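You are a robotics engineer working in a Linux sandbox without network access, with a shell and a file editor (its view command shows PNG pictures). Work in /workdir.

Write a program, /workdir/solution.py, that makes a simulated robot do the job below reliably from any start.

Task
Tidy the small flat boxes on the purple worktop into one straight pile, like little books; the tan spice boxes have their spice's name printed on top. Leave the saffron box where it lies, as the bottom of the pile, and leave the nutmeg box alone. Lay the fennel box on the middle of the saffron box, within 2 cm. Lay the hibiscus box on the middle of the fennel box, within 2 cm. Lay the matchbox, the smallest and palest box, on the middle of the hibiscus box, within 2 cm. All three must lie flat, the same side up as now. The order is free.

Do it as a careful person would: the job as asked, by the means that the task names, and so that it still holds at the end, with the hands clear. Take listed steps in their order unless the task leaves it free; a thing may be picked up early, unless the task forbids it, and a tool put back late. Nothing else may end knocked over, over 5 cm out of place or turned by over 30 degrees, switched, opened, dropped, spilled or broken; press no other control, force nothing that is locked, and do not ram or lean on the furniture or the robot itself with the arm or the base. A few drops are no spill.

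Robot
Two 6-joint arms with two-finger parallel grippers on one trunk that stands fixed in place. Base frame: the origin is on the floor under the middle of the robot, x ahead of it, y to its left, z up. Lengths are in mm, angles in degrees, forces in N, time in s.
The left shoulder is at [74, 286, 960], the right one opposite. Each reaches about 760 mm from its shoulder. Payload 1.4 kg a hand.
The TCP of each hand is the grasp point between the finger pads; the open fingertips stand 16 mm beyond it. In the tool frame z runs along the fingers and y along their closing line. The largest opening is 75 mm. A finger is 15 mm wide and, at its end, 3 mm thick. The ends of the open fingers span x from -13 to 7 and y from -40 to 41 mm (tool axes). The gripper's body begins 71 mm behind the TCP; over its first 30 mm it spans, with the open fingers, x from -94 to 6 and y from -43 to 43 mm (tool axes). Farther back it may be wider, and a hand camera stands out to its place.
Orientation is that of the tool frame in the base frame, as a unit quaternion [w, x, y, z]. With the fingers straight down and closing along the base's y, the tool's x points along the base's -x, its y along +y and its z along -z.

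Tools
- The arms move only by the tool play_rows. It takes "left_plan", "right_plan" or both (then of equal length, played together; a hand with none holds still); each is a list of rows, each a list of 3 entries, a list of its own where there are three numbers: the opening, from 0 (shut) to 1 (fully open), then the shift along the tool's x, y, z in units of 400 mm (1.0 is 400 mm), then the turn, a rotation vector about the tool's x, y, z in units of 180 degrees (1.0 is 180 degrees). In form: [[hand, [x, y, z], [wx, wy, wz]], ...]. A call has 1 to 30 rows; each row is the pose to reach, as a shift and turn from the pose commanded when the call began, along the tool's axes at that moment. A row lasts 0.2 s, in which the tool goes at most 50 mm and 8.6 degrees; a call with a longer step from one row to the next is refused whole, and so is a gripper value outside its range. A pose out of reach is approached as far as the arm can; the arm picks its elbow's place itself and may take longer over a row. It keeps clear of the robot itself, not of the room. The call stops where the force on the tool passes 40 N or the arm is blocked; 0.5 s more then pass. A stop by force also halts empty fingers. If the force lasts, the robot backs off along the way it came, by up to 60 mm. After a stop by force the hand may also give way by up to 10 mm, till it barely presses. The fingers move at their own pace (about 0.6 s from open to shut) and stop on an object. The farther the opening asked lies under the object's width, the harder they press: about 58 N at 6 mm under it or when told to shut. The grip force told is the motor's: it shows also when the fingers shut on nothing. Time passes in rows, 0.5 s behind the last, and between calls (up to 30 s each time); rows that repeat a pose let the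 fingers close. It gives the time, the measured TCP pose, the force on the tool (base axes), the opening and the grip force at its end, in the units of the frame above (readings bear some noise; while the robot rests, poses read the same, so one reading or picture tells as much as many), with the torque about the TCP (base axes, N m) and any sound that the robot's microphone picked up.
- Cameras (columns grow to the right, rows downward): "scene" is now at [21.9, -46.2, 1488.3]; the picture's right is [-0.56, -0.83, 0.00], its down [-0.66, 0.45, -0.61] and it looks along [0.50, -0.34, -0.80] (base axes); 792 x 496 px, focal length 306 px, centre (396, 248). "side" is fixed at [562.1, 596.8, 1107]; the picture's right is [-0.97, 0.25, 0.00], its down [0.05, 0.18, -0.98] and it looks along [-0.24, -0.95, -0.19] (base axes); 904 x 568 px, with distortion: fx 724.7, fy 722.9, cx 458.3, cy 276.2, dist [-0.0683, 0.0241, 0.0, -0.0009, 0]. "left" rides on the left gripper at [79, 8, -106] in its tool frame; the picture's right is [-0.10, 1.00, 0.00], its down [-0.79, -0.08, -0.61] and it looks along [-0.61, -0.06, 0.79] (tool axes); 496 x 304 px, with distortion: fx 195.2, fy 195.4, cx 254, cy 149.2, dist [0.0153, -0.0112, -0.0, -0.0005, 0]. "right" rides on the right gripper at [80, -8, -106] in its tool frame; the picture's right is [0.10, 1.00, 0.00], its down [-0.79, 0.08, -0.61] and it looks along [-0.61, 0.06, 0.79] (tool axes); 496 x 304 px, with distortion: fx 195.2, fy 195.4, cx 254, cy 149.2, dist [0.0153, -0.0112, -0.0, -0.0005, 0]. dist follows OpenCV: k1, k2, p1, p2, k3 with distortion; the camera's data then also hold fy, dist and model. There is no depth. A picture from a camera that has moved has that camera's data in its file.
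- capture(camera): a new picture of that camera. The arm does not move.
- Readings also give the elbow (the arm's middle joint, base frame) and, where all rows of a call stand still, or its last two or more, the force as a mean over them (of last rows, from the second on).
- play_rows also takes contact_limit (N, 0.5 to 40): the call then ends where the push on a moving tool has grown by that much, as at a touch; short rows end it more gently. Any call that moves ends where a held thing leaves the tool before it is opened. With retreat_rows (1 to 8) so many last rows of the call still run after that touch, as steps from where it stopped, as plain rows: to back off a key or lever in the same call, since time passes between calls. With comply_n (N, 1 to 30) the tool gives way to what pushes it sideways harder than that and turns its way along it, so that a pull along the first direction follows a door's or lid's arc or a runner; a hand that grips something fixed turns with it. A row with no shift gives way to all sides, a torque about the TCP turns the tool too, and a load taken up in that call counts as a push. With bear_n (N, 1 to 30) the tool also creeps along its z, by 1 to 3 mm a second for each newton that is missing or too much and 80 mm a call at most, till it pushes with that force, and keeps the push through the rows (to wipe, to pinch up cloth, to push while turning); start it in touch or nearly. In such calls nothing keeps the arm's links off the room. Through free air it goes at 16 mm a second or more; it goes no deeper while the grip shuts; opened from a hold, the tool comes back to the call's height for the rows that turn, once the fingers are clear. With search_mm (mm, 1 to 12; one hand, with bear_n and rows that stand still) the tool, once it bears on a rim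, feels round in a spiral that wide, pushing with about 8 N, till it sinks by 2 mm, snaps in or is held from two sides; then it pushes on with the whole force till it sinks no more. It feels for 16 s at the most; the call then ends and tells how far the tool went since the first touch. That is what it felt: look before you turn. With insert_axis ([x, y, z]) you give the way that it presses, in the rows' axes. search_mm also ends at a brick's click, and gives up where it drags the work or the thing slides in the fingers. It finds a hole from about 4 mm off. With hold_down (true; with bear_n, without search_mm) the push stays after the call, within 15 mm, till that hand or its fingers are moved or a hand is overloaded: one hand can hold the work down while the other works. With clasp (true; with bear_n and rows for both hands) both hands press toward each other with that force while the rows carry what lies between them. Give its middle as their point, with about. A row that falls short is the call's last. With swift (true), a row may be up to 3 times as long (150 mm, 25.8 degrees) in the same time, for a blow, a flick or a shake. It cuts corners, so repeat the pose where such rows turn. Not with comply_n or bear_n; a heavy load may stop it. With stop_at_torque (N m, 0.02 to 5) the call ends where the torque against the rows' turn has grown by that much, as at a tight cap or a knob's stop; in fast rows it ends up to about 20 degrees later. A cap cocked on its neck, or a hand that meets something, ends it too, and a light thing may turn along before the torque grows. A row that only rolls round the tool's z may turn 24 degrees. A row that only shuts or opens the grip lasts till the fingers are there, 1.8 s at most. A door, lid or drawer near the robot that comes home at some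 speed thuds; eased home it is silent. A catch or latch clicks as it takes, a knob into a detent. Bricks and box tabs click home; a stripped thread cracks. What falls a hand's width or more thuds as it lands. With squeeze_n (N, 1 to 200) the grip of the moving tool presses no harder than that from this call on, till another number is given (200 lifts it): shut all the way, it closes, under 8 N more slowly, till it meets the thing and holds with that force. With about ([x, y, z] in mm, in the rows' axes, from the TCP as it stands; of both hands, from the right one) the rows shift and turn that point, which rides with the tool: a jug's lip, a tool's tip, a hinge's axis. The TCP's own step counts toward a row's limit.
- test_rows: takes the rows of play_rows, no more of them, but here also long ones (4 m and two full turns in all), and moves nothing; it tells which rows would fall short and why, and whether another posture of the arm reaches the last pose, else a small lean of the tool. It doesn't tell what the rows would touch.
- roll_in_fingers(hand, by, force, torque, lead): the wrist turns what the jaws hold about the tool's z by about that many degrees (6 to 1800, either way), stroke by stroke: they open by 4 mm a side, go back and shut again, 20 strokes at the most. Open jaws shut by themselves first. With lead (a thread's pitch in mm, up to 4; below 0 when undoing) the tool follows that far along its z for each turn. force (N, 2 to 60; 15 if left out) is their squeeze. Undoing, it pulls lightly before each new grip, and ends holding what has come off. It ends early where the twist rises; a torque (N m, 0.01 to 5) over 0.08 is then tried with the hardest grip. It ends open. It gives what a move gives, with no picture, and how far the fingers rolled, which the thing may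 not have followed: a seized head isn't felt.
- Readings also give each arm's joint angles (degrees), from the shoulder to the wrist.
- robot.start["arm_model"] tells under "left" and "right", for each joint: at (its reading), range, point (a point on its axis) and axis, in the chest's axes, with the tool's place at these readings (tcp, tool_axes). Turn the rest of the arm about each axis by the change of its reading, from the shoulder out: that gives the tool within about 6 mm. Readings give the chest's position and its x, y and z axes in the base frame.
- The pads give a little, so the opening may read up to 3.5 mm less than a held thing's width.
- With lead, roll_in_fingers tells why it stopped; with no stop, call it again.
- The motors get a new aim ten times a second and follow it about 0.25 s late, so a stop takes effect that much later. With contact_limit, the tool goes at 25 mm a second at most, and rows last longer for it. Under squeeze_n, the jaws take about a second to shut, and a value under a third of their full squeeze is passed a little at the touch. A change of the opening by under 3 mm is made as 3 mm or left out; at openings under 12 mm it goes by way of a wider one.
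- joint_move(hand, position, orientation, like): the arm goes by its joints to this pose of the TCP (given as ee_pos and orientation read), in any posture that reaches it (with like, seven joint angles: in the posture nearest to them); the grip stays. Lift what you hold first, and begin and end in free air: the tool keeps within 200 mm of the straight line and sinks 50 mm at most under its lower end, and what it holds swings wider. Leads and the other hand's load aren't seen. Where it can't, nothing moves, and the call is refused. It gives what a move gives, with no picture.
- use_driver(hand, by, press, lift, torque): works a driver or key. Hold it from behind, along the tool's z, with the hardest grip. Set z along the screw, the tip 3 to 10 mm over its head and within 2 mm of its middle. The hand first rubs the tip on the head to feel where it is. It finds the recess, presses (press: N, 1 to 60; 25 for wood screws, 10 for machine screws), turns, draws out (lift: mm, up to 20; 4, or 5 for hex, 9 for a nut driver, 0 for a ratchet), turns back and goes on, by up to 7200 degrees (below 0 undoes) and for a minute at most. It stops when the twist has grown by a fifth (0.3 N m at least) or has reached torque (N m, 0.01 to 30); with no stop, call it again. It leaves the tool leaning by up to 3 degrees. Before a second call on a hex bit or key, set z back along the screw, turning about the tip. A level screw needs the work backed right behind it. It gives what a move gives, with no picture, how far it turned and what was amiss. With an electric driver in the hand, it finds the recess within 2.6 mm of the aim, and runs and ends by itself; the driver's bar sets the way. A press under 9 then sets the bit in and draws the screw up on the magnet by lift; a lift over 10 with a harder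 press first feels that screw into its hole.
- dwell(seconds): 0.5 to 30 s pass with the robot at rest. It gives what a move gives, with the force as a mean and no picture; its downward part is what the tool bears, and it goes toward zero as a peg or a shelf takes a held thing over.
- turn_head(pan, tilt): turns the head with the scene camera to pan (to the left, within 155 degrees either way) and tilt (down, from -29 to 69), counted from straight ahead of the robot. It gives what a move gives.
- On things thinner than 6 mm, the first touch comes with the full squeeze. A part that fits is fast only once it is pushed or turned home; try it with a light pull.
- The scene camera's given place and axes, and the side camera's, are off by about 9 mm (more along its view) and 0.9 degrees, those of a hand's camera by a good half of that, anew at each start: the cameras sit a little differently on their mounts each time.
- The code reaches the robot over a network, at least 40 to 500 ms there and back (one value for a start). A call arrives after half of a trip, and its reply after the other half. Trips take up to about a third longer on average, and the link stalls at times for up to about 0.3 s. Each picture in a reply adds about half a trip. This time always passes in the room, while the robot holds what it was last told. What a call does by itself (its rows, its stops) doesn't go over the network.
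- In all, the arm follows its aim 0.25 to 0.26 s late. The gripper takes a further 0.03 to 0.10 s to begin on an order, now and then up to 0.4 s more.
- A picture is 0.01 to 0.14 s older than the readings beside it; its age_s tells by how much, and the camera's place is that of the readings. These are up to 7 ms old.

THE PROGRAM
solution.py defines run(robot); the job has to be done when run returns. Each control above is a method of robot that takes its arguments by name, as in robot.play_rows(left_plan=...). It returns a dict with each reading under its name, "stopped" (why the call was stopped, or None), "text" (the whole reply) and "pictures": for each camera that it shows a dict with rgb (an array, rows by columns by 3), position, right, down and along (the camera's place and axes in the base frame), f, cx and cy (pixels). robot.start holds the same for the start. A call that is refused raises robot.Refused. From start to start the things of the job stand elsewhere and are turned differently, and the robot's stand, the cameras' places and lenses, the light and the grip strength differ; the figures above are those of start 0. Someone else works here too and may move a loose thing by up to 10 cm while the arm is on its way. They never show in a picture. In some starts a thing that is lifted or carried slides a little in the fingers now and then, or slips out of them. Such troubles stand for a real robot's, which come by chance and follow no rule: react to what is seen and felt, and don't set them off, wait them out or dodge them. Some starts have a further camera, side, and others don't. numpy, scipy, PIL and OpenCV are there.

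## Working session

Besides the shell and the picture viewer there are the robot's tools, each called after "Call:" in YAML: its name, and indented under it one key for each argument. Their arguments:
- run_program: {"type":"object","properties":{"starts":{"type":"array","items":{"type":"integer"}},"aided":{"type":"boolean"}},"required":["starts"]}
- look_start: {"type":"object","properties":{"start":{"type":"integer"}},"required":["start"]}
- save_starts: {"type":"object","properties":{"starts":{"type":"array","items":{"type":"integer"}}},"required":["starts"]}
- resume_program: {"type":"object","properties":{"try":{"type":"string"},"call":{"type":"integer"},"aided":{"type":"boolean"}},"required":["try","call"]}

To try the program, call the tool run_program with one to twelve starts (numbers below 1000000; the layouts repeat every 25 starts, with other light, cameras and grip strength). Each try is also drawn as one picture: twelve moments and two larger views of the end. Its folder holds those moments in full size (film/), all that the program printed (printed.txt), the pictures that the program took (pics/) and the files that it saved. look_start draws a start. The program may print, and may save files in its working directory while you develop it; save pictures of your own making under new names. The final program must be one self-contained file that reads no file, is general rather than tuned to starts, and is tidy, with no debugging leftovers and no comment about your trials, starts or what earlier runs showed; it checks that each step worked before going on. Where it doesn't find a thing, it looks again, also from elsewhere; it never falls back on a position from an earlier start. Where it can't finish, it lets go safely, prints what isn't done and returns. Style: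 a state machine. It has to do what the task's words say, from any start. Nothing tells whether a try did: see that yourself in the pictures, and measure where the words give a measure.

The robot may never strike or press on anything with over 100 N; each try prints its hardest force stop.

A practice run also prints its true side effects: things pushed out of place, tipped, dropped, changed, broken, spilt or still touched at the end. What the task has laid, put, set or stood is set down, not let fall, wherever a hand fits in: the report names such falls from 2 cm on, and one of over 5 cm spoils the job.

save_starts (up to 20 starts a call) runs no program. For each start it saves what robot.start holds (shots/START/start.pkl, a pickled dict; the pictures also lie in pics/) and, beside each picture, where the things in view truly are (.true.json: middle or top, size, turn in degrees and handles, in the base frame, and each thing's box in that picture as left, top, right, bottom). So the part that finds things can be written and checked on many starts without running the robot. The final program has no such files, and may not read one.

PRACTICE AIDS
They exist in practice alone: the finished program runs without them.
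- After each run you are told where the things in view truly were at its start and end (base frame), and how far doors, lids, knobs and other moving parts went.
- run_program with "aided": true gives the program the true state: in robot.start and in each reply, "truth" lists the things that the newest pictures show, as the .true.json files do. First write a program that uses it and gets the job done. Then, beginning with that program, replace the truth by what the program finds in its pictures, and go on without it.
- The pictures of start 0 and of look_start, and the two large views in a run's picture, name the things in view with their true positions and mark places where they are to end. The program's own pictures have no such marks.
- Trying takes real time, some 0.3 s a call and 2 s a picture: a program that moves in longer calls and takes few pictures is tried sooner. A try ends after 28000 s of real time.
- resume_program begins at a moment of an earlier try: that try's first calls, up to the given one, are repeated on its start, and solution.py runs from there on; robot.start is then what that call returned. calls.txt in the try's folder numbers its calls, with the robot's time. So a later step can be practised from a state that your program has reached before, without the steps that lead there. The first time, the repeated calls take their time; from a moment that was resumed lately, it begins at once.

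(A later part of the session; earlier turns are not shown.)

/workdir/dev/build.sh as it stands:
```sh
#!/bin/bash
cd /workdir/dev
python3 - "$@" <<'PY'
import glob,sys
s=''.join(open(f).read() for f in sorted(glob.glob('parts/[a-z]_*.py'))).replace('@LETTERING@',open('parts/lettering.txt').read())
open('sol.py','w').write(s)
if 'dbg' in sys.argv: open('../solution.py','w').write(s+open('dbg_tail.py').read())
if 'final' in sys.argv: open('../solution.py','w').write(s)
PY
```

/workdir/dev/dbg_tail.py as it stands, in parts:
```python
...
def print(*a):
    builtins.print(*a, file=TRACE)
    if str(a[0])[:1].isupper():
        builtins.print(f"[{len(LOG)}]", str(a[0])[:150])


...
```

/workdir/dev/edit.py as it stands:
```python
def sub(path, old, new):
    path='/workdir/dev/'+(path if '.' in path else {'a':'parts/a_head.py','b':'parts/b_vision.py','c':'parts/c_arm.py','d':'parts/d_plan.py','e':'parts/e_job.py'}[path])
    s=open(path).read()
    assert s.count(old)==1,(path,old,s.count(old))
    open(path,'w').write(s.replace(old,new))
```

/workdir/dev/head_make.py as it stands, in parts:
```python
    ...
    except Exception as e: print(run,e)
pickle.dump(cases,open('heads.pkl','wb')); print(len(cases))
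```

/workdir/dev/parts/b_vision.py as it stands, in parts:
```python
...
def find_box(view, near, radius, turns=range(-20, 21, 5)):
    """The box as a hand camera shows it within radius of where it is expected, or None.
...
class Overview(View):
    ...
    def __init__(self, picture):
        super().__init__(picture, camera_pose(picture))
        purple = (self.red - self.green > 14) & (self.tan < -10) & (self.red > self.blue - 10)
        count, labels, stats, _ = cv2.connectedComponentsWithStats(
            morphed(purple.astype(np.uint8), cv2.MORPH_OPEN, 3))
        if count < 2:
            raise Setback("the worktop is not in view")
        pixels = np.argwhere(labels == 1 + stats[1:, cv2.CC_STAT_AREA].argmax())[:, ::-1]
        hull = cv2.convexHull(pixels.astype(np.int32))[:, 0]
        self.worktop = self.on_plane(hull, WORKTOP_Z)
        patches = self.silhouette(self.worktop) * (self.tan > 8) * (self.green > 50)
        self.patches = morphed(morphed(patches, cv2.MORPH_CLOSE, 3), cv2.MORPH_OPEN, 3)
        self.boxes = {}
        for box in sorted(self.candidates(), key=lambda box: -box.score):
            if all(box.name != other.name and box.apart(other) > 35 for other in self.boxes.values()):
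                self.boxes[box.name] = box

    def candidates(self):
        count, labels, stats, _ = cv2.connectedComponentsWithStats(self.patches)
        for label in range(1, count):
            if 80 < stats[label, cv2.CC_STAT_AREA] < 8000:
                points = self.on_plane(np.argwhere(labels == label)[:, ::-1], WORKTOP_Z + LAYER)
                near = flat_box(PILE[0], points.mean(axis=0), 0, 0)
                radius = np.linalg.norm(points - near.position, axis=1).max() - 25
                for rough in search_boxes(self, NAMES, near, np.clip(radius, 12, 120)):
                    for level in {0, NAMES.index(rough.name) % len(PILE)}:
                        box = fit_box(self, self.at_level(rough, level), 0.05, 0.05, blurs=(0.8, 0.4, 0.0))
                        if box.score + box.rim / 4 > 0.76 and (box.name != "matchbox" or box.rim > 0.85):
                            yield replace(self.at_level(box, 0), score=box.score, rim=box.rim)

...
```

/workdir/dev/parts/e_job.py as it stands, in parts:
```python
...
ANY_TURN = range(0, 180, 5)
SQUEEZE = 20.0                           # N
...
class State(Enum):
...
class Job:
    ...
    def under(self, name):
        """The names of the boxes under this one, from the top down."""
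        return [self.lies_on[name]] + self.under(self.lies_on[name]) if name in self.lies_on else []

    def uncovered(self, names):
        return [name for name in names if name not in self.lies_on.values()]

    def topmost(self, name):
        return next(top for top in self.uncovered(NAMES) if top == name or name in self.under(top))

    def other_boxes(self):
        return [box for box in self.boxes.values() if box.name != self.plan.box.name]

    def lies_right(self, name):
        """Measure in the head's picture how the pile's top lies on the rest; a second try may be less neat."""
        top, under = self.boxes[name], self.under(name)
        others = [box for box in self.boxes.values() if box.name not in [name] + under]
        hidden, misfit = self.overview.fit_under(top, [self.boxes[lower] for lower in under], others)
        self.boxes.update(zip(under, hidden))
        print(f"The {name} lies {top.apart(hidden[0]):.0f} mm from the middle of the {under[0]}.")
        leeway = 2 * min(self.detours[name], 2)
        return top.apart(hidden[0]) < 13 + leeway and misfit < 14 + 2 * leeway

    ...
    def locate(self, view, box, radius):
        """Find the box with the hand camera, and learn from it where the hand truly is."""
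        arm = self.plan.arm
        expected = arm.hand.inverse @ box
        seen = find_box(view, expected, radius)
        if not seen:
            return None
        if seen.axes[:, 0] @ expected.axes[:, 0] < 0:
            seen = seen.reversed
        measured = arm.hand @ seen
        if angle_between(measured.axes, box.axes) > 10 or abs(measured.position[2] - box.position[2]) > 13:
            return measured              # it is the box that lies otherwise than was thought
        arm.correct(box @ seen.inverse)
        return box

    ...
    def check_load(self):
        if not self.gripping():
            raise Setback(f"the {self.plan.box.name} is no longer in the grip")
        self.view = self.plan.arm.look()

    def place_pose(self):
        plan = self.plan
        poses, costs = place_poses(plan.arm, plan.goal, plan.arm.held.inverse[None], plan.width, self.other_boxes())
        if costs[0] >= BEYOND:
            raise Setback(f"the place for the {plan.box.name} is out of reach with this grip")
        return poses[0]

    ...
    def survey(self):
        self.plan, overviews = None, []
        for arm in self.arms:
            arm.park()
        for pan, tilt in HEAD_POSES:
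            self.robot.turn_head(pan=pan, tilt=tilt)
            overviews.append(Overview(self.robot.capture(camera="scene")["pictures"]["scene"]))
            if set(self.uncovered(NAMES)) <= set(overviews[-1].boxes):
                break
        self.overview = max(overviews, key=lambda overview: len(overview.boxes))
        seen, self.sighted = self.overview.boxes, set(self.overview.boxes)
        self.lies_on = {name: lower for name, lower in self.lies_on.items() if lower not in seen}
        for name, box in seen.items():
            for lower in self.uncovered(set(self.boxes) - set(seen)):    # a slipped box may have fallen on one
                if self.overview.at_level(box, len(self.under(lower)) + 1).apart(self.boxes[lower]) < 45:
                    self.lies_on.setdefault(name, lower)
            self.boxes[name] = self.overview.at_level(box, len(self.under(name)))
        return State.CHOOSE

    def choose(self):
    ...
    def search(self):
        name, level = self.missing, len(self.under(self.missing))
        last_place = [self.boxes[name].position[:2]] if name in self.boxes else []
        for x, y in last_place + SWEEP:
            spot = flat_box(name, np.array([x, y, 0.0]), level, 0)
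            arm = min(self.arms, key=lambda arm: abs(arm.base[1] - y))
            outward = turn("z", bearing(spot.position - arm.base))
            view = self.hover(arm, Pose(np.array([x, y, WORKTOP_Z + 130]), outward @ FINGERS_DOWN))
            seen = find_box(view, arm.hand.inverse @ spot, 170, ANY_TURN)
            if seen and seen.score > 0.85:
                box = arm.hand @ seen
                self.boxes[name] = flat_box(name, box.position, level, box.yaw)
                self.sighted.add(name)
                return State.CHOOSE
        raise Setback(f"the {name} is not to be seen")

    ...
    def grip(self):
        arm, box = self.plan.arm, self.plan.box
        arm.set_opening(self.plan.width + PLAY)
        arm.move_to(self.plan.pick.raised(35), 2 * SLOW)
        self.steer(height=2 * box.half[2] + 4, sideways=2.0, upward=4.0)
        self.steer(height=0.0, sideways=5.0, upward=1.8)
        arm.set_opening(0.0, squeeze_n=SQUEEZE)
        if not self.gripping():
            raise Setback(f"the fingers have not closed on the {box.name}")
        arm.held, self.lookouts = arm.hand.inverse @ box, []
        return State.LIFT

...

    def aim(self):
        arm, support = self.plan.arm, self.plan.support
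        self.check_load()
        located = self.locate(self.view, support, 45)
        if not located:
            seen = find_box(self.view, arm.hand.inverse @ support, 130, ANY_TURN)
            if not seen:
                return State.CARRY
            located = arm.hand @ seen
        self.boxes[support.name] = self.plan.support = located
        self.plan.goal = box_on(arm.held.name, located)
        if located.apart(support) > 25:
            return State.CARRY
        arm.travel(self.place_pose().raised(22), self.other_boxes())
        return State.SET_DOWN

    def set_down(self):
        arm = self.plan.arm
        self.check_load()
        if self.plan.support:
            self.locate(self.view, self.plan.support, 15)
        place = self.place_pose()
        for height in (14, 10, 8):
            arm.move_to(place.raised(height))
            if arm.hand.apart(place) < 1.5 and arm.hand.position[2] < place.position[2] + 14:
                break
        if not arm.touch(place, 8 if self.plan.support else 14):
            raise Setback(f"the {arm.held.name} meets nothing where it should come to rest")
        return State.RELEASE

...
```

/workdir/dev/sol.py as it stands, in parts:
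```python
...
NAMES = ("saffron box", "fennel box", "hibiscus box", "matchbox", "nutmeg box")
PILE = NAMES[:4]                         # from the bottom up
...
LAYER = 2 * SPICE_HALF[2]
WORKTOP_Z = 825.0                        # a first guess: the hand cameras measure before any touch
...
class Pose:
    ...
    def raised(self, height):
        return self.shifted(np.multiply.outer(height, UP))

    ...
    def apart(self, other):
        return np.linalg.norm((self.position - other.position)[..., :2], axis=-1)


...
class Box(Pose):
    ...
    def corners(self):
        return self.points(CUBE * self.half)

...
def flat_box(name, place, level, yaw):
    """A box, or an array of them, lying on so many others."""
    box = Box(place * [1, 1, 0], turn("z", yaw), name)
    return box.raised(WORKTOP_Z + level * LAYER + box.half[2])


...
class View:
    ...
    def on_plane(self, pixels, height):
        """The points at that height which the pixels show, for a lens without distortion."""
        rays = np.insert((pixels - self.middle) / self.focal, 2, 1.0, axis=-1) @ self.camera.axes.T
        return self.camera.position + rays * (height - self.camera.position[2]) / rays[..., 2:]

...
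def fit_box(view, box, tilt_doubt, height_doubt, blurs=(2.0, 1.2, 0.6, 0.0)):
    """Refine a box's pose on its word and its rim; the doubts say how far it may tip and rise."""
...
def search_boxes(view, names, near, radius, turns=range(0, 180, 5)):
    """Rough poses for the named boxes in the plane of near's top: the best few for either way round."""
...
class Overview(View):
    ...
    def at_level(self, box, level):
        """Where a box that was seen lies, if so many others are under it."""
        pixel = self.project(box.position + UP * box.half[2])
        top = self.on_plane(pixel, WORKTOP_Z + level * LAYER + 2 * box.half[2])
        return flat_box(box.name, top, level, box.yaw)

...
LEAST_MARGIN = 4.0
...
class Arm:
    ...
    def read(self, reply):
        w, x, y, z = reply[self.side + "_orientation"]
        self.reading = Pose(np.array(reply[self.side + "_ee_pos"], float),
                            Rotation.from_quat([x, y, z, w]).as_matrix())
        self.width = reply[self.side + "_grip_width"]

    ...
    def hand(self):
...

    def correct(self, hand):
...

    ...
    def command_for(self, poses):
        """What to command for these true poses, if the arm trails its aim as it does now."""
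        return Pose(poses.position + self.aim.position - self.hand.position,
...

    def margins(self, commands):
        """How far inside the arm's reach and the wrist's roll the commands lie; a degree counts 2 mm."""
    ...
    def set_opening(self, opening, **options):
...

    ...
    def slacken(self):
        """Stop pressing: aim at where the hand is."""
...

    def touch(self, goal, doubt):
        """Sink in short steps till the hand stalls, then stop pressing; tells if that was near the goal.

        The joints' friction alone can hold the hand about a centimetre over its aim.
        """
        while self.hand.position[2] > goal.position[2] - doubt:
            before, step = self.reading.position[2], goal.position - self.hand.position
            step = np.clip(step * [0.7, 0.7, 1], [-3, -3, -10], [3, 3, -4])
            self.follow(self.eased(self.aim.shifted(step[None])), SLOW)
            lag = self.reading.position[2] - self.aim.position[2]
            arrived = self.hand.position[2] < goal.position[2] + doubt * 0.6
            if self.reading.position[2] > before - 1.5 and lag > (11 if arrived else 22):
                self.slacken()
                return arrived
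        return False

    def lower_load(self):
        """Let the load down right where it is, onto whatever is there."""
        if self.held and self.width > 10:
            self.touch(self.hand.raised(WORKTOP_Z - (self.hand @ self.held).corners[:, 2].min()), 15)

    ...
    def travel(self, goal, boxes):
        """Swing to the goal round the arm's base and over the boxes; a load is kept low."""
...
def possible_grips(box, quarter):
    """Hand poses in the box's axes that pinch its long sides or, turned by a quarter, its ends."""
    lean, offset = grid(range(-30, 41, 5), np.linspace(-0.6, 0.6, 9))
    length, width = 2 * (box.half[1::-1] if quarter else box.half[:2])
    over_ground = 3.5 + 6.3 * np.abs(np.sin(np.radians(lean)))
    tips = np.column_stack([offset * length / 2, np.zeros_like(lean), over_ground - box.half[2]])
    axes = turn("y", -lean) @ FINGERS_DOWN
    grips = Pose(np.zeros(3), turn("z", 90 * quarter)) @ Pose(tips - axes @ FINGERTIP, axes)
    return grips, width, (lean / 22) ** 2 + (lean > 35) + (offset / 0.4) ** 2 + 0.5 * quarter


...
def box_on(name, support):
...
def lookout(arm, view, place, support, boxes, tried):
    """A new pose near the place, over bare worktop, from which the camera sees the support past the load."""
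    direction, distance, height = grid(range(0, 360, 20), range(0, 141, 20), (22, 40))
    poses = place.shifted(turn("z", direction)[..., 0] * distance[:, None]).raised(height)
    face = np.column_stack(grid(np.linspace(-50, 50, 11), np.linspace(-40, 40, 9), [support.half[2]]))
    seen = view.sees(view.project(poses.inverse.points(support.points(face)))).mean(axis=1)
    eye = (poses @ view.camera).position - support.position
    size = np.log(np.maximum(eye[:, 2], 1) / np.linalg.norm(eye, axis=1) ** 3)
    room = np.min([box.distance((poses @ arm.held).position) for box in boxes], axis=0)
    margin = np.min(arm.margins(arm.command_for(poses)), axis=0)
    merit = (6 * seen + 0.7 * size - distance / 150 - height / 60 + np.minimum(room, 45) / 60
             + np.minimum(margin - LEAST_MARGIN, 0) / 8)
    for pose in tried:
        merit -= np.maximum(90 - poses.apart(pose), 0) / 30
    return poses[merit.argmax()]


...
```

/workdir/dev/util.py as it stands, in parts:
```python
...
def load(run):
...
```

```bash
cd /workdir/dev; python3 - <<'E'
from edit import sub
sub('b','def fit_box(view, box, tilt_doubt, height_doubt, blurs=(2.0, 1.2, 0.6, 0.0)):','def fit_box(view, box, tilt_doubt, height_doubt, blurs=(2.0, 1.2, 0.6, 0.0), rim_weight=1.0):')
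sub('b','weights = found / (1 + (miss / (0.4 + 0.5 * blur)) ** 2)','weights = rim_weight * found / (1 + (miss / (0.4 + 0.5 * blur)) ** 2)')
E
./build.sh; cat > head_exp.py <<'E'
import sys,pickle,os,time
from util import *
from sol import *
cv2.setNumThreads(1)
cases=pickle.load(open('heads.pkl','rb'))
part=int(sys.argv[1])
out=[]
class O(Overview):
    def candidates(self): return []
for run,k,p,truth in cases[part::2]:
    o=O(p); roughs=[]
    count, labels, stats, _ = cv2.connectedComponentsWithStats(o.patches)
    for label in range(1, count):
        if 80 < stats[label, cv2.CC_STAT_AREA] < 8000:
            points = o.on_plane(np.argwhere(labels == label)[:, ::-1], WORKTOP_Z + LAYER)
            near = flat_box(PILE[0], points.mean(axis=0), 0, 0)
            radius = np.linalg.norm(points - near.position, axis=1).max() - 25
            roughs+=search_boxes(o, NAMES, near, np.clip(radius, 12, 120))
    res={}
    for w in (1,0.2,0.05,0.01):
        C=[]
        for r in roughs:
            for level in {0, NAMES.index(r.name) % len(PILE)}:
                b=fit_box(o,o.at_level(r,level),0.05,0.05,blurs=(0.8,0.4,0.0),rim_weight=w)
                C.append((b.name,level,b.score,b.rim,[o.at_level(b,l).position for l in range(4)],b.yaw))
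        res[w]=C
    out.append((run,k,truth,res))
pickle.dump(out,open(f'head_exp{part}.pkl','wb'))
E
time (OMP_NUM_THREADS=1 python3 head_exp.py 0 & OMP_NUM_THREADS=1 python3 head_exp.py 1; wait)
cat > head_ev.py <<'E'
import pickle,numpy as np
np.set_printoptions(precision=2,suppress=True,linewidth=200)
D=pickle.load(open('head_exp0.pkl','rb'))+pickle.load(open('head_exp1.pkl','rb'))
for w in D[0][3]:
  for a in (0,0.1,0.25):
    R=[];free=[]
    for run,k,truth,res in D:
        used=set()
        for n,t in truth.items():
            if t['tilt']>3 or 'box' not in n: continue
            if any(np.linalg.norm(np.subtract(o['centre'],t['centre'])[:2])<60 and o['centre'][2]>t['centre'][2]+5 for o in truth.values()): continue
            lv=min(int((t['centre'][2]-825)//16),3)
            C=[(i,c) for i,c in enumerate(res[w]) if np.linalg.norm(c[4][lv][:2]-t['centre'][:2])<35]
            used|={i for i,c in C}
            good=max([c[2]+a*c[3] for i,c in C if c[0]==n],default=0); bad=max([c[2]+a*c[3] for i,c in C if c[0]!=n and (c[0]!='matchbox' or c[3]>.85)],default=0)
            R.append((good,bad,run,k,n))
        free.append(max([c[2]+a*c[3] for i,c in enumerate(res[w]) if i not in used and (c[0]!='matchbox' or c[3]>.85)],default=0))
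    g=np.array([r[:2] for r in R]); m=g[:,0]-g[:,1]
    print(w,a,len(g),'good',np.percentile(g[:,0],[0,1,2,5,20,50]),'margin',np.percentile(m,[0,1,2,5,20,50]),'bad',np.percentile(g[:,1],[50,95,100]),'free',np.sort(free)[-4:])
    if a==0.1: print('     ',[(r[2],r[3],r[4][:4],round(float(r[0]),2),round(float(r[1]),2)) for r in sorted(R,key=lambda r:r[0]-r[1])[:6]])
E
python3 head_ev.py
```

```text
1 0 417 good [0.   0.7  0.72 0.73 0.81 0.86] margin [-0.05  0.05  0.09  0.15  0.19  0.3 ] bad [0.53 0.74 0.79] free [0.86 0.91 0.92 0.93]
1 0.1 417 good [0.   0.77 0.79 0.82 0.89 0.96] margin [-0.01  0.07  0.09  0.15  0.19  0.3 ] bad [0.63 0.81 0.89] free [0.96 1.01 1.02 1.03]
      [('010_start0', 37, 'nutm', 0.8, 0.81), ('009_start1', 188, 'matc', 0.0, 0.0), ('010_start0', 69, 'nutm', 0.81, 0.8), ('010_start0', 138, 'nutm', 0.81, 0.81), ('009_start6', 110, 'hibi', 0.76, 0.7), ('008_start0', 38, 'nutm', 0.87, 0.8)]
1 0.25 417 good [0.   0.86 0.88 0.92 1.04 1.11] margin [0.   0.07 0.09 0.13 0.19 0.3 ] bad [0.78 0.94 1.04] free [1.11 1.16 1.17 1.18]
0.2 0 417 good [0.   0.73 0.73 0.78 0.82 0.88] margin [0.   0.08 0.12 0.15 0.2  0.3 ] bad [0.55 0.74 0.79] free [0.86 0.91 0.92 0.94]
0.2 0.1 417 good [0.   0.81 0.83 0.85 0.92 0.97] margin [0.   0.1  0.13 0.16 0.2  0.31] bad [0.64 0.81 0.89] free [0.96 1.01 1.02 1.03]
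      [('009_start1', 188, 'matc', 0.0, 0.0), ('010_start0', 37, 'nutm', 0.89, 0.81), ('010_start0', 69, 'nutm', 0.9, 0.81), ('009_start6', 110, 'hibi', 0.8, 0.7), ('010_start0', 138, 'nutm', 0.9, 0.81), ('010_start0', 5, 'nutm', 0.93, 0.82)]
0.2 0.25 417 good [0.   0.91 0.94 0.97 1.05 1.12] margin [0.   0.11 0.12 0.15 0.2  0.31] bad [0.78 0.94 1.04] free [1.11 1.16 1.17 1.18]
0.05 0 417 good [0.   0.74 0.75 0.79 0.82 0.88] margin [0.   0.13 0.14 0.16 0.2  0.3 ] bad [0.56 0.75 0.79] free [0.88 0.91 0.92 0.94]
0.05 0.1 417 good [0.   0.83 0.83 0.85 0.92 0.98] margin [0.   0.14 0.14 0.16 0.2  0.3 ] bad [0.65 0.82 0.89] free [0.98 1.01 1.02 1.03]
      [('009_start1', 188, 'matc', 0.0, 0.0), ('009_start6', 110, 'hibi', 0.83, 0.71), ('010_start0', 138, 'nutm', 0.95, 0.81), ('010_start0', 37, 'nutm', 0.95, 0.82), ('010_start0', 69, 'nutm', 0.95, 0.81), ('008_start0', 113, 'nutm', 0.95, 0.81)]
0.05 0.25 417 good [0.   0.93 0.94 0.98 1.05 1.12] margin [0.   0.12 0.14 0.16 0.21 0.3 ] bad [0.79 0.95 1.04] free [1.13 1.16 1.17 1.18]
0.01 0 417 good [0.   0.71 0.72 0.74 0.82 0.88] margin [0.   0.14 0.14 0.16 0.2  0.3 ] bad [0.57 0.75 0.8 ] free [0.89 0.91 0.92 0.94]
0.01 0.1 417 good [0.   0.8  0.82 0.84 0.91 0.97] margin [0.   0.14 0.14 0.16 0.2  0.31] bad [0.65 0.82 0.89] free [0.99 1.01 1.02 1.03]
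      [('009_start1', 188, 'matc', 0.0, 0.0), ('009_start6', 110, 'hibi', 0.83, 0.72), ('010_start0', 5, 'nutm', 0.99, 0.86), ('008_start0', 5, 'nutm', 0.99, 0.86), ('010_start0', 138, 'nutm', 0.96, 0.82), ('006_start31', 3, 'nutm', 1.03, 0.89)]
0.01 0.25 417 good [0.   0.92 0.94 0.97 1.04 1.11] margin [0.   0.14 0.14 0.16 0.2  0.31] bad [0.78 0.95 1.04] free [1.14 1.16 1.17 1.18]
real	6m10.068s
user	11m12.124s
sys	0m2.033s
```

```bash
cd /workdir/dev; python3 - <<'E'
from edit import sub
sub('b','''        for box in sorted(self.candidates(), key=lambda box: -box.score):''','''        for box in sorted(self.candidates(), key=lambda box: -box.score - box.rim / 4):''')
sub('b','''                        box = fit_box(self, self.at_level(rough, level), 0.05, 0.05, blurs=(0.8, 0.4, 0.0))
                        if box.score + box.rim / 4 > 0.76 and (box.name != "matchbox" or box.rim > 0.85):''',
'''                        box = fit_box(self, self.at_level(rough, level), tilt_doubt=0.05, height_doubt=0.05,
                                      blurs=(0.8, 0.4, 0.0), rim_weight=0.05)
                        if box.score + box.rim / 4 > 0.8 and (box.name != "matchbox" or box.rim > 0.85):''')
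sub('c','''    def touch(self, goal, doubt):''','''    def touch(self, goal):''')
sub('c','goal.position[2] - doubt:','goal.position[2] - 20:')
sub('c','goal.position[2] + doubt * 0.6','goal.position[2] + 8')
sub('c','.corners[:, 2].min()), 15)','.corners[:, 2].min()))')
sub('d','over_ground = 3.5 +','over_ground = 4.5 +')
sub('d','''    """A new pose near the place, over bare worktop, from which the camera sees the support past the load."""''',
'''    """A new pose near the place, over bare worktop, from which the camera sees the support past the load.

    The arm should be stretched about as far as at the place, since the readings' error changes with that.
    """''')
sub('d','''    margin = np.min(arm.margins(arm.command_for(poses)), axis=0)
    merit = (6 * seen + 0.7 * size - distance / 150 - height / 60 + np.minimum(room, 45) / 60
             + np.minimum(margin - LEAST_MARGIN, 0) / 8)
''','''    margins = arm.margins(arm.command_for(poses))
    bend, bend_at_place = (np.sqrt(np.clip(arm.margins(arm.command_for(p))[0], 0, 50)) for p in (poses, place))
    merit = (6 * seen + 0.7 * size - distance / 150 - height / 60 + np.minimum(room, 45) / 60
             + np.minimum(np.min(margins, axis=0) - LEAST_MARGIN, 0) / 8 - 0.5 * np.abs(bend - bend_at_place))
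''')
sub('e','abs(measured.position[2] - box.position[2]) > 13:','abs(measured.position[2] - box.position[2]) > 24:')
sub('e','''        seen, self.sighted = self.overview.boxes, set(self.overview.boxes)
        self.lies_on = {name: lower for name, lower in self.lies_on.items() if lower not in seen}
        for name, box in seen.items():
            for lower in self.uncovered(set(self.boxes) - set(seen)):    # a slipped box may have fallen on one
                if self.overview.at_level(box, len(self.under(lower)) + 1).apart(self.boxes[lower]) < 45:
                    self.lies_on.setdefault(name, lower)
            self.boxes[name] = self.overview.at_level(box, len(self.under(name)))
        return State.CHOOSE
''','''        self.take_in(self.overview)
        return State.CHOOSE
''')
sub('e','''    def lies_right(self, name):''','''    def take_in(self, overview):
        """Bring the places of the boxes, and which lies on which, in line with the head's picture."""
        def lies_at(name, place, level):
            return name in overview.boxes and overview.at_level(overview.boxes[name], level).apart(place) < 40

        def stays(name):
            return lies_at(name, self.boxes[name], len(self.under(name)))

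        covered = {name for name in self.lies_on.values() if name in overview.boxes and stays(self.topmost(name))
                   and (stays(name) or overview.boxes[name].score < 0.8)}
        self.sighted = set(overview.boxes) - covered
        self.lies_on = {name: lower for name, lower in self.lies_on.items() if lower not in self.sighted}
        for name in PILE[1:]:            # a box that has slipped may have fallen on another
            for lower in self.uncovered(sorted(set(self.boxes) - self.sighted)):
                if name in self.sighted and lies_at(name, self.boxes[lower], len(self.under(lower)) + 1):
                    self.lies_on.setdefault(name, lower)
        for name in sorted(self.sighted):
            self.boxes[name] = overview.at_level(overview.boxes[name], len(self.under(name)))

    def lies_right(self, name):''')
sub('e','''    def lies_right(self, name):
        """Measure''','''    def note_flat(self, seen):
        """Note where a hand camera has found a box, taking it to lie flat at its known level."""
        self.boxes[seen.name] = flat_box(seen.name, seen.position, len(self.under(seen.name)), seen.yaw)
        self.sighted.add(seen.name)
        return self.boxes[seen.name]

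    def lies_right(self, name):
        """Measure''')
sub('e','''                box = arm.hand @ seen
                self.boxes[name] = flat_box(name, box.position, level, box.yaw)
                self.sighted.add(name)
''','''                self.note_flat(arm.hand @ seen)
''')
sub('e','''        arm.set_opening(0.0, squeeze_n=SQUEEZE)
''','''        arm.slacken()
        arm.set_opening(0.0, squeeze_n=SQUEEZE)
''')
s=open('parts/e_job.py').read()
a=s.index('    def aim(self):'); b=s.index('        place = self.place_pose()\n        for height')
s=s[:a]+'''    def aim(self):
        arm, support = self.plan.arm, self.plan.support
        self.check_load()
        height = arm.hand.position[2]
        if self.locate(self.view, support, 45) is support:
            arm.correct(arm.hand.raised(min(height + 6 - arm.hand.position[2], 0)))      # rather stay too high
            arm.travel(self.place_pose().raised(22), self.other_boxes())
            return State.SET_DOWN
        seen = find_box(self.view, arm.hand.inverse @ support, 130, ANY_TURN)
        if seen:
            support = self.note_flat(arm.hand @ seen)
            self.plan = replace(self.plan, support=support, goal=box_on(arm.held.name, support))
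        return State.CARRY

    def set_down(self):
        arm = self.plan.arm
        self.check_load()
'''+s[b:]
open('parts/e_job.py','w').write(s)
sub('e','arm.touch(place, 8 if self.plan.support else 14)','arm.touch(place)')
sub('e','meets nothing where it should come to rest','does not come to rest where it should')
sub('e','< 13 + leeway','< 14 + leeway')
sub('e','leeway = 2 * min(self.detours[name], 2)','leeway = 1.5 * min(self.detours[name], 2)')
E
./build.sh dbg; python3 -c "import sol"; cat t_over.py | head -30
```

```text
import sys
from util import *
from sol import *
from t_head import heads
np.set_printoptions(precision=1,suppress=True,linewidth=200)
ims=[]
for arg in sys.argv[1:]:
    run,ks=arg.split(':'); ks=[int(k) for k in ks.split(',')]
    st,L,F=load(run)
    truth={t['name']:t for t in st['truth'] if 'size' in t}
    for k,l in enumerate(L):
        for t in l[2].get('truth',[]) or []:
            if 'size' in t: truth[t['name']]=t
        if k not in ks: continue
        p=l[2]['pictures']['scene']; ov=Overview(p)
        name=[n for n in PILE if n in ov.boxes][0]; lv=PILE.index(name)
        top=ov.at_level(ov.boxes[name],lv)
        T=[flat_box(n,np.array(truth[n]['centre']),i,truth[n]['yaw']) for i,n in enumerate(PILE[:lv+1])]
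        d=top.position-T[-1].position
        pile=[b.shifted(d) for b in T[::-1]]
        h,v=ov.fit_under(top,pile[1:],[ov.at_level(b,0) for n,b in ov.boxes.items() if n!=name])
        print(run,k,name,'misfit %.1f'%v,'offset',(top.position-h[0].position)[:2],'true',(T[-1].position-T[-2].position)[:2])
        pile=[top]+h
        u=ov.project(pile[0].position).astype(int); z=5
        im=cv2.resize(p['rgb'],None,fx=z,fy=z,interpolation=cv2.INTER_CUBIC)
        m=cv2.resize(ov.patches,None,fx=z,fy=z,interpolation=cv2.INTER_NEAREST)
        im[(m-cv2.erode(m,np.ones((3,3))))>0]=(0,255,255)
        for B in pile:
            q=ov.project(B.points(rim_points(ov,B)))
            cv2.polylines(im,[np.round(((q+.5)*z-.5)*8).astype(np.int32)],True,(0,255,0),1,cv2.LINE_AA,3)
```

Call:
run_program:
  starts: [0,5,6,7,8,9,10,11]
  aided: true

```text
start 0: the program ran to its end; ended at 323 s after 226 calls; force stops 0; side effects: none; picture: runs/011_start0/film.png
truly, at the start (base frame, mm): fennel box middle [606.0, -332.0, 833.0], turned -90.0 degrees; saffron box middle [576.0, -67.0, 833.0], turned -2.0 degrees; hibiscus box middle [463.0, -3.0, 833.0], turned -90.0 degrees; matchbox middle [448.0, -164.0, 832.0], turned -15.0 degrees; nutmeg box middle [690.0, -92.0, 833.0], turned -90.0 degrees
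truly, at the end (base frame, mm): fennel box middle [576.0, -70.0, 849.0], turned 178.0 degrees; saffron box middle [577.0, -67.0, 833.0], turned -2.0 degrees; hibiscus box middle [576.0, -75.0, 865.0], turned 178.0 degrees; matchbox middle [576.0, -76.0, 880.0], turned -3.0 degrees; oven knob middle [372.0, 718.0, 734.0], turned to 0.0 degrees (shut 0.0, open 210.0)
truly, parts that move: oven knob turns from 0 (shut) to 210 (open) degrees: 0 at the start, 0 to 0 on the way, 0 at the end; middle corner cupboard door turns from 0 (shut) to 100 (open) degrees: 0 at the start, 0 to 0 on the way, 0 at the end
[17] LIFT: the right arm was stopped: stopped in row 3 (right hand): the held thing left the tool; the commanded pose is now the measured one
[45] CARRY: the right arm was stopped: stopped in row 7 (right hand): the held thing left the tool; the commanded pose is now the measured one
[83] The fennel box lies 4 mm from the middle of the saffron box.
[112] The hibiscus box lies 7 mm from the middle of the fennel box.
[125] LIFT: the right arm was stopped: stopped in row 3 (right hand): the held thing left the tool; the commanded pose is now the measured one
[132] The hibiscus box lies 7 mm from the middle of the fennel box.
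[146] CARRY: the right arm was stopped: stopped in row 6 (right hand): the held thing left the tool; the commanded pose is now the measured one
[153] The hibiscus box lies 7 mm from the middle of the fennel box.
[188] The hibiscus box lies 7 mm from the middle of the fennel box.
[226] The matchbox lies 4 mm from the middle of the hibiscus box.
[226] The pile is done.
calls 226 clock 322.7 setbacks 4 detours 1

start 5: the program ran to its end; ended at 183 s after 123 calls; force stops 0; side effects: none; picture: runs/011_start5/film.png
truly, at the start (base frame, mm): fennel box middle [547.0, -407.0, 833.0], turned -90.0 degrees; saffron box middle [534.0, -152.0, 833.0], turned -85.0 degrees; hibiscus box middle [379.0, -45.0, 833.0], turned -90.0 degrees; matchbox middle [453.0, -168.0, 832.0], turned 133.0 degrees; nutmeg box middle [640.0, -150.0, 833.0], turned -90.0 degrees
truly, at the end (base frame, mm): fennel box middle [534.0, -150.0, 849.0], turned 96.0 degrees; saffron box middle [534.0, -152.0, 833.0], turned -85.0 degrees; hibiscus box middle [534.0, -151.0, 865.0], turned 95.0 degrees; matchbox middle [537.0, -150.0, 880.0], turned 95.0 degrees; oven knob middle [322.0, 718.0, 734.0], turned to 0.0 degrees (shut 0.0, open 210.0)
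truly, parts that move: oven knob turns from 0 (shut) to 210 (open) degrees: 0 at the start, 0 to 0 on the way, 0 at the end; middle corner cupboard door turns from 0 (shut) to 100 (open) degrees: 0 at the start, 0 to 0 on the way, 0 at the end
[37] The fennel box lies 0 mm from the middle of the saffron box.
[68] The hibiscus box lies 0 mm from the middle of the fennel box.
[86] GRIP: the fingers do not get round the matchbox
[92] The hibiscus box lies 0 mm from the middle of the fennel box.
[123] The matchbox lies 3 mm from the middle of the hibiscus box.
[123] The pile is done.
calls 123 clock 182.8 setbacks 1 detours 0

start 6: the program ran to its end; ended at 144 s after 95 calls; force stops 0; side effects: none; picture: runs/011_start6/film.png
truly, at the start (base frame, mm): fennel box middle [600.0, -101.0, 833.0], turned -90.0 degrees; saffron box middle [569.0, 24.0, 833.0], turned 9.0 degrees; hibiscus box middle [522.0, 181.0, 833.0], turned -90.0 degrees; matchbox middle [432.0, 82.0, 832.0], turned 99.0 degrees
truly, at the end (base frame, mm): fennel box middle [570.0, 25.0, 849.0], turned -172.0 degrees; saffron box middle [570.0, 24.0, 833.0], turned 9.0 degrees; hibiscus box middle [572.0, 24.0, 865.0], turned 11.0 degrees; matchbox middle [575.0, 18.0, 880.0], turned 10.0 degrees; oven knob middle [321.0, 718.0, 734.0], turned to 0.0 degrees (shut 0.0, open 210.0)
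truly, parts that move: oven knob turns from 0 (shut) to 210 (open) degrees: 0 at the start, 0 to 0 on the way, 0 at the end; cooker gas valve turns from 0 (shut) to 90 (open) degrees: 0 at the start, 0 to 0 on the way, 0 at the end
[36] The fennel box lies 0 mm from the middle of the saffron box.
[66] The hibiscus box lies 0 mm from the middle of the fennel box.
[95] The matchbox lies 6 mm from the middle of the hibiscus box.
[95] The pile is done.
calls 95 clock 144.1 setbacks 0 detours 0

start 7: the program ran to its end; ended at 157 s after 101 calls; force stops 0; side effects: none; picture: runs/011_start7/film.png
truly, at the start (base frame, mm): fennel box middle [567.0, -146.0, 833.0], turned -90.0 degrees; saffron box middle [509.0, -29.0, 833.0], turned 178.0 degrees; hibiscus box middle [424.0, 226.0, 833.0], turned -90.0 degrees; matchbox middle [422.0, 74.0, 832.0], turned 155.0 degrees; nutmeg box middle [690.0, 34.0, 833.0], turned -90.0 degrees
truly, at the end (base frame, mm): fennel box middle [509.0, -29.0, 849.0], turned 178.0 degrees; saffron box middle [510.0, -29.0, 833.0], turned 178.0 degrees; hibiscus box middle [508.0, -30.0, 865.0], turned -2.0 degrees; matchbox middle [508.0, -34.0, 880.0], turned 177.0 degrees; oven knob middle [372.0, 768.0, 734.0], turned to 0.0 degrees (shut 0.0, open 210.0)
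truly, parts that move: oven knob turns from 0 (shut) to 210 (open) degrees: 0 at the start, 0 to 0 on the way, 0 at the end; middle corner cupboard door turns from 0 (shut) to 100 (open) degrees: 0 at the start, 0 to 0 on the way, 0 at the end
[37] The fennel box lies 0 mm from the middle of the saffron box.
[67] The hibiscus box lies 3 mm from the middle of the fennel box.
[101] The matchbox lies 4 mm from the middle of the hibiscus box.
[101] The pile is done.
calls 101 clock 156.4 setbacks 0 detours 0

start 8: the program ran to its end; ended at 194 s after 129 calls; force stops 0; side effects: none; picture: runs/011_start8/film.png
truly, at the start (base frame, mm): fennel box middle [589.0, -155.0, 833.0], turned -90.0 degrees; saffron box middle [560.0, 97.0, 833.0], turned 2.0 degrees; hibiscus box middle [446.0, 156.0, 833.0], turned -90.0 degrees; matchbox middle [401.0, 52.0, 832.0], turned -27.0 degrees
truly, at the end (base frame, mm): fennel box middle [564.0, 99.0, 849.0], turned -178.0 degrees; saffron box middle [561.0, 97.0, 833.0], turned 2.0 degrees; hibiscus box middle [565.0, 99.0, 865.0], turned 3.0 degrees; matchbox middle [565.0, 100.0, 880.0], turned 4.0 degrees; oven knob middle [322.0, 718.0, 734.0], turned to 0.0 degrees (shut 0.0, open 210.0)
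truly, parts that move: oven knob turns from 0 (shut) to 210 (open) degrees: 0 at the start, 0 to 0 on the way, 0 at the end; middle corner cupboard door turns from 0 (shut) to 100 (open) degrees: 0 at the start, 0 to 0 on the way, 0 at the end; cooker gas valve turns from 0 (shut) to 90 (open) degrees: 0 at the start, 0 to 0 on the way, 0 at the end
[70] The fennel box lies 0 mm from the middle of the saffron box.
[99] The hibiscus box lies 0 mm from the middle of the fennel box.
[129] The matchbox lies 4 mm from the middle of the hibiscus box.
[129] The pile is done.
calls 129 clock 194.0 setbacks 0 detours 1

start 9: the program ran to its end; ended at 188 s after 102 calls; force stops 0; side effects: none; picture: runs/011_start9/film.png
truly, at the start (base frame, mm): fennel box middle [536.0, -177.0, 833.0], turned -90.0 degrees; saffron box middle [546.0, 31.0, 833.0], turned -175.0 degrees; hibiscus box middle [486.0, 270.0, 833.0], turned -90.0 degrees; matchbox middle [401.0, 33.0, 832.0], turned -112.0 degrees; nutmeg box middle [695.0, 80.0, 833.0], turned -90.0 degrees
truly, at the end (base frame, mm): fennel box middle [549.0, 31.0, 849.0], turned -175.0 degrees; saffron box middle [547.0, 31.0, 833.0], turned -174.0 degrees; hibiscus box middle [547.0, 31.0, 865.0], turned -174.0 degrees; matchbox middle [550.0, 32.0, 880.0], turned 6.0 degrees; oven knob middle [322.0, 768.0, 734.0], turned to 0.0 degrees (shut 0.0, open 210.0)
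truly, parts that move: oven knob turns from 0 (shut) to 210 (open) degrees: 0 at the start, 0 to 0 on the way, 0 at the end; cooker gas valve turns from 0 (shut) to 90 (open) degrees: 0 at the start, 0 to 0 on the way, 0 at the end; middle corner cupboard door turns from 0 (shut) to 100 (open) degrees: 0 at the start, 0 to 0 on the way, 0 at the end
[41] The fennel box lies 0 mm from the middle of the saffron box.
[71] The hibiscus box lies 3 mm from the middle of the fennel box.
[102] The matchbox lies 3 mm from the middle of the hibiscus box.
[102] The pile is done.
calls 102 clock 187.6 setbacks 0 detours 0

start 10: the program ran to its end; ended at 210 s after 116 calls; force stops 0; side effects: none; picture: runs/011_start10/film.png
truly, at the start (base frame, mm): fennel box middle [550.0, -272.0, 833.0], turned -90.0 degrees; saffron box middle [587.0, -111.0, 833.0], turned 92.0 degrees; hibiscus box middle [463.0, -17.0, 833.0], turned -90.0 degrees; matchbox middle [428.0, -292.0, 832.0], turned 162.0 degrees; nutmeg box middle [690.0, -146.0, 833.0], turned -90.0 degrees
truly, at the end (base frame, mm): fennel box middle [588.0, -112.0, 849.0], turned -90.0 degrees; saffron box middle [588.0, -110.0, 833.0], turned 92.0 degrees; hibiscus box middle [590.0, -112.0, 865.0], turned -93.0 degrees; matchbox middle [590.0, -113.0, 880.0], turned 87.0 degrees; oven knob middle [372.0, 668.0, 734.0], turned to 0.0 degrees (shut 0.0, open 210.0); front right burner knob middle [372.0, 755.0, 734.0], turned to 0.0 degrees (shut 0.0, open 160.0)
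truly, parts that move: oven knob turns from 0 (shut) to 210 (open) degrees: 0 at the start, 0 to 0 on the way, 0 at the end; front right burner knob turns from 0 (shut) to 160 (open) degrees: 0 at the start, 0 to 0 on the way, 0 at the end; cooker gas valve turns from 0 (shut) to 90 (open) degrees: 0 at the start, 0 to 0 on the way, 0 at the end; middle corner cupboard door turns from 0 (shut) to 100 (open) degrees: 0 at the start, 0 to 0 on the way, 0 at the end
[41] The fennel box lies 3 mm from the middle of the saffron box.
[77] The hibiscus box lies 0 mm from the middle of the fennel box.
[79] APPROACH: the matchbox is not where it was seen
[86] The hibiscus box lies 0 mm from the middle of the fennel box.
[116] The matchbox lies 4 mm from the middle of the hibiscus box.
[116] The pile is done.
calls 116 clock 209.2 setbacks 1 detours 0

start 11: the program ran to its end; ended at 216 s after 144 calls; force stops 0; side effects: none; picture: runs/011_start11/film.png
truly, at the start (base frame, mm): fennel box middle [498.0, -128.0, 833.0], turned -90.0 degrees; saffron box middle [492.0, 50.0, 833.0], turned -16.0 degrees; hibiscus box middle [561.0, 183.0, 833.0], turned -90.0 degrees; matchbox middle [382.0, 100.0, 832.0], turned -75.0 degrees; nutmeg box middle [640.0, 75.0, 833.0], turned -90.0 degrees
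truly, at the end (base frame, mm): fennel box middle [490.0, 48.0, 849.0], turned 163.0 degrees; saffron box middle [493.0, 50.0, 833.0], turned -17.0 degrees; hibiscus box middle [489.0, 46.0, 865.0], turned -15.0 degrees; matchbox middle [487.0, 49.0, 880.0], turned -15.0 degrees; oven knob middle [321.0, 668.0, 734.0], turned to 0.0 degrees (shut 0.0, open 210.0); front right burner knob middle [321.0, 755.0, 734.0], turned to 0.0 degrees (shut 0.0, open 160.0)
truly, parts that move: oven knob turns from 0 (shut) to 210 (open) degrees: 0 at the start, 0 to 0 on the way, 0 at the end; front right burner knob turns from 0 (shut) to 160 (open) degrees: 0 at the start, 0 to 0 on the way, 0 at the end; middle corner cupboard door turns from 0 (shut) to 100 (open) degrees: 0 at the start, 0 to 0 on the way, 0 at the end; cooker gas valve turns from 0 (shut) to 90 (open) degrees: 0 at the start, 0 to 0 on the way, 0 at the end
[40] The fennel box lies 5 mm from the middle of the saffron box.
[85] The hibiscus box lies 5 mm from the middle of the fennel box.
[99] GRIP: the fingers have not closed on the matchbox
[106] The hibiscus box lies 5 mm from the middle of the fennel box.
[144] The matchbox lies 4 mm from the middle of the hibiscus box.
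[144] The pile is done.
calls 144 clock 215.3 setbacks 1 detours 0
```

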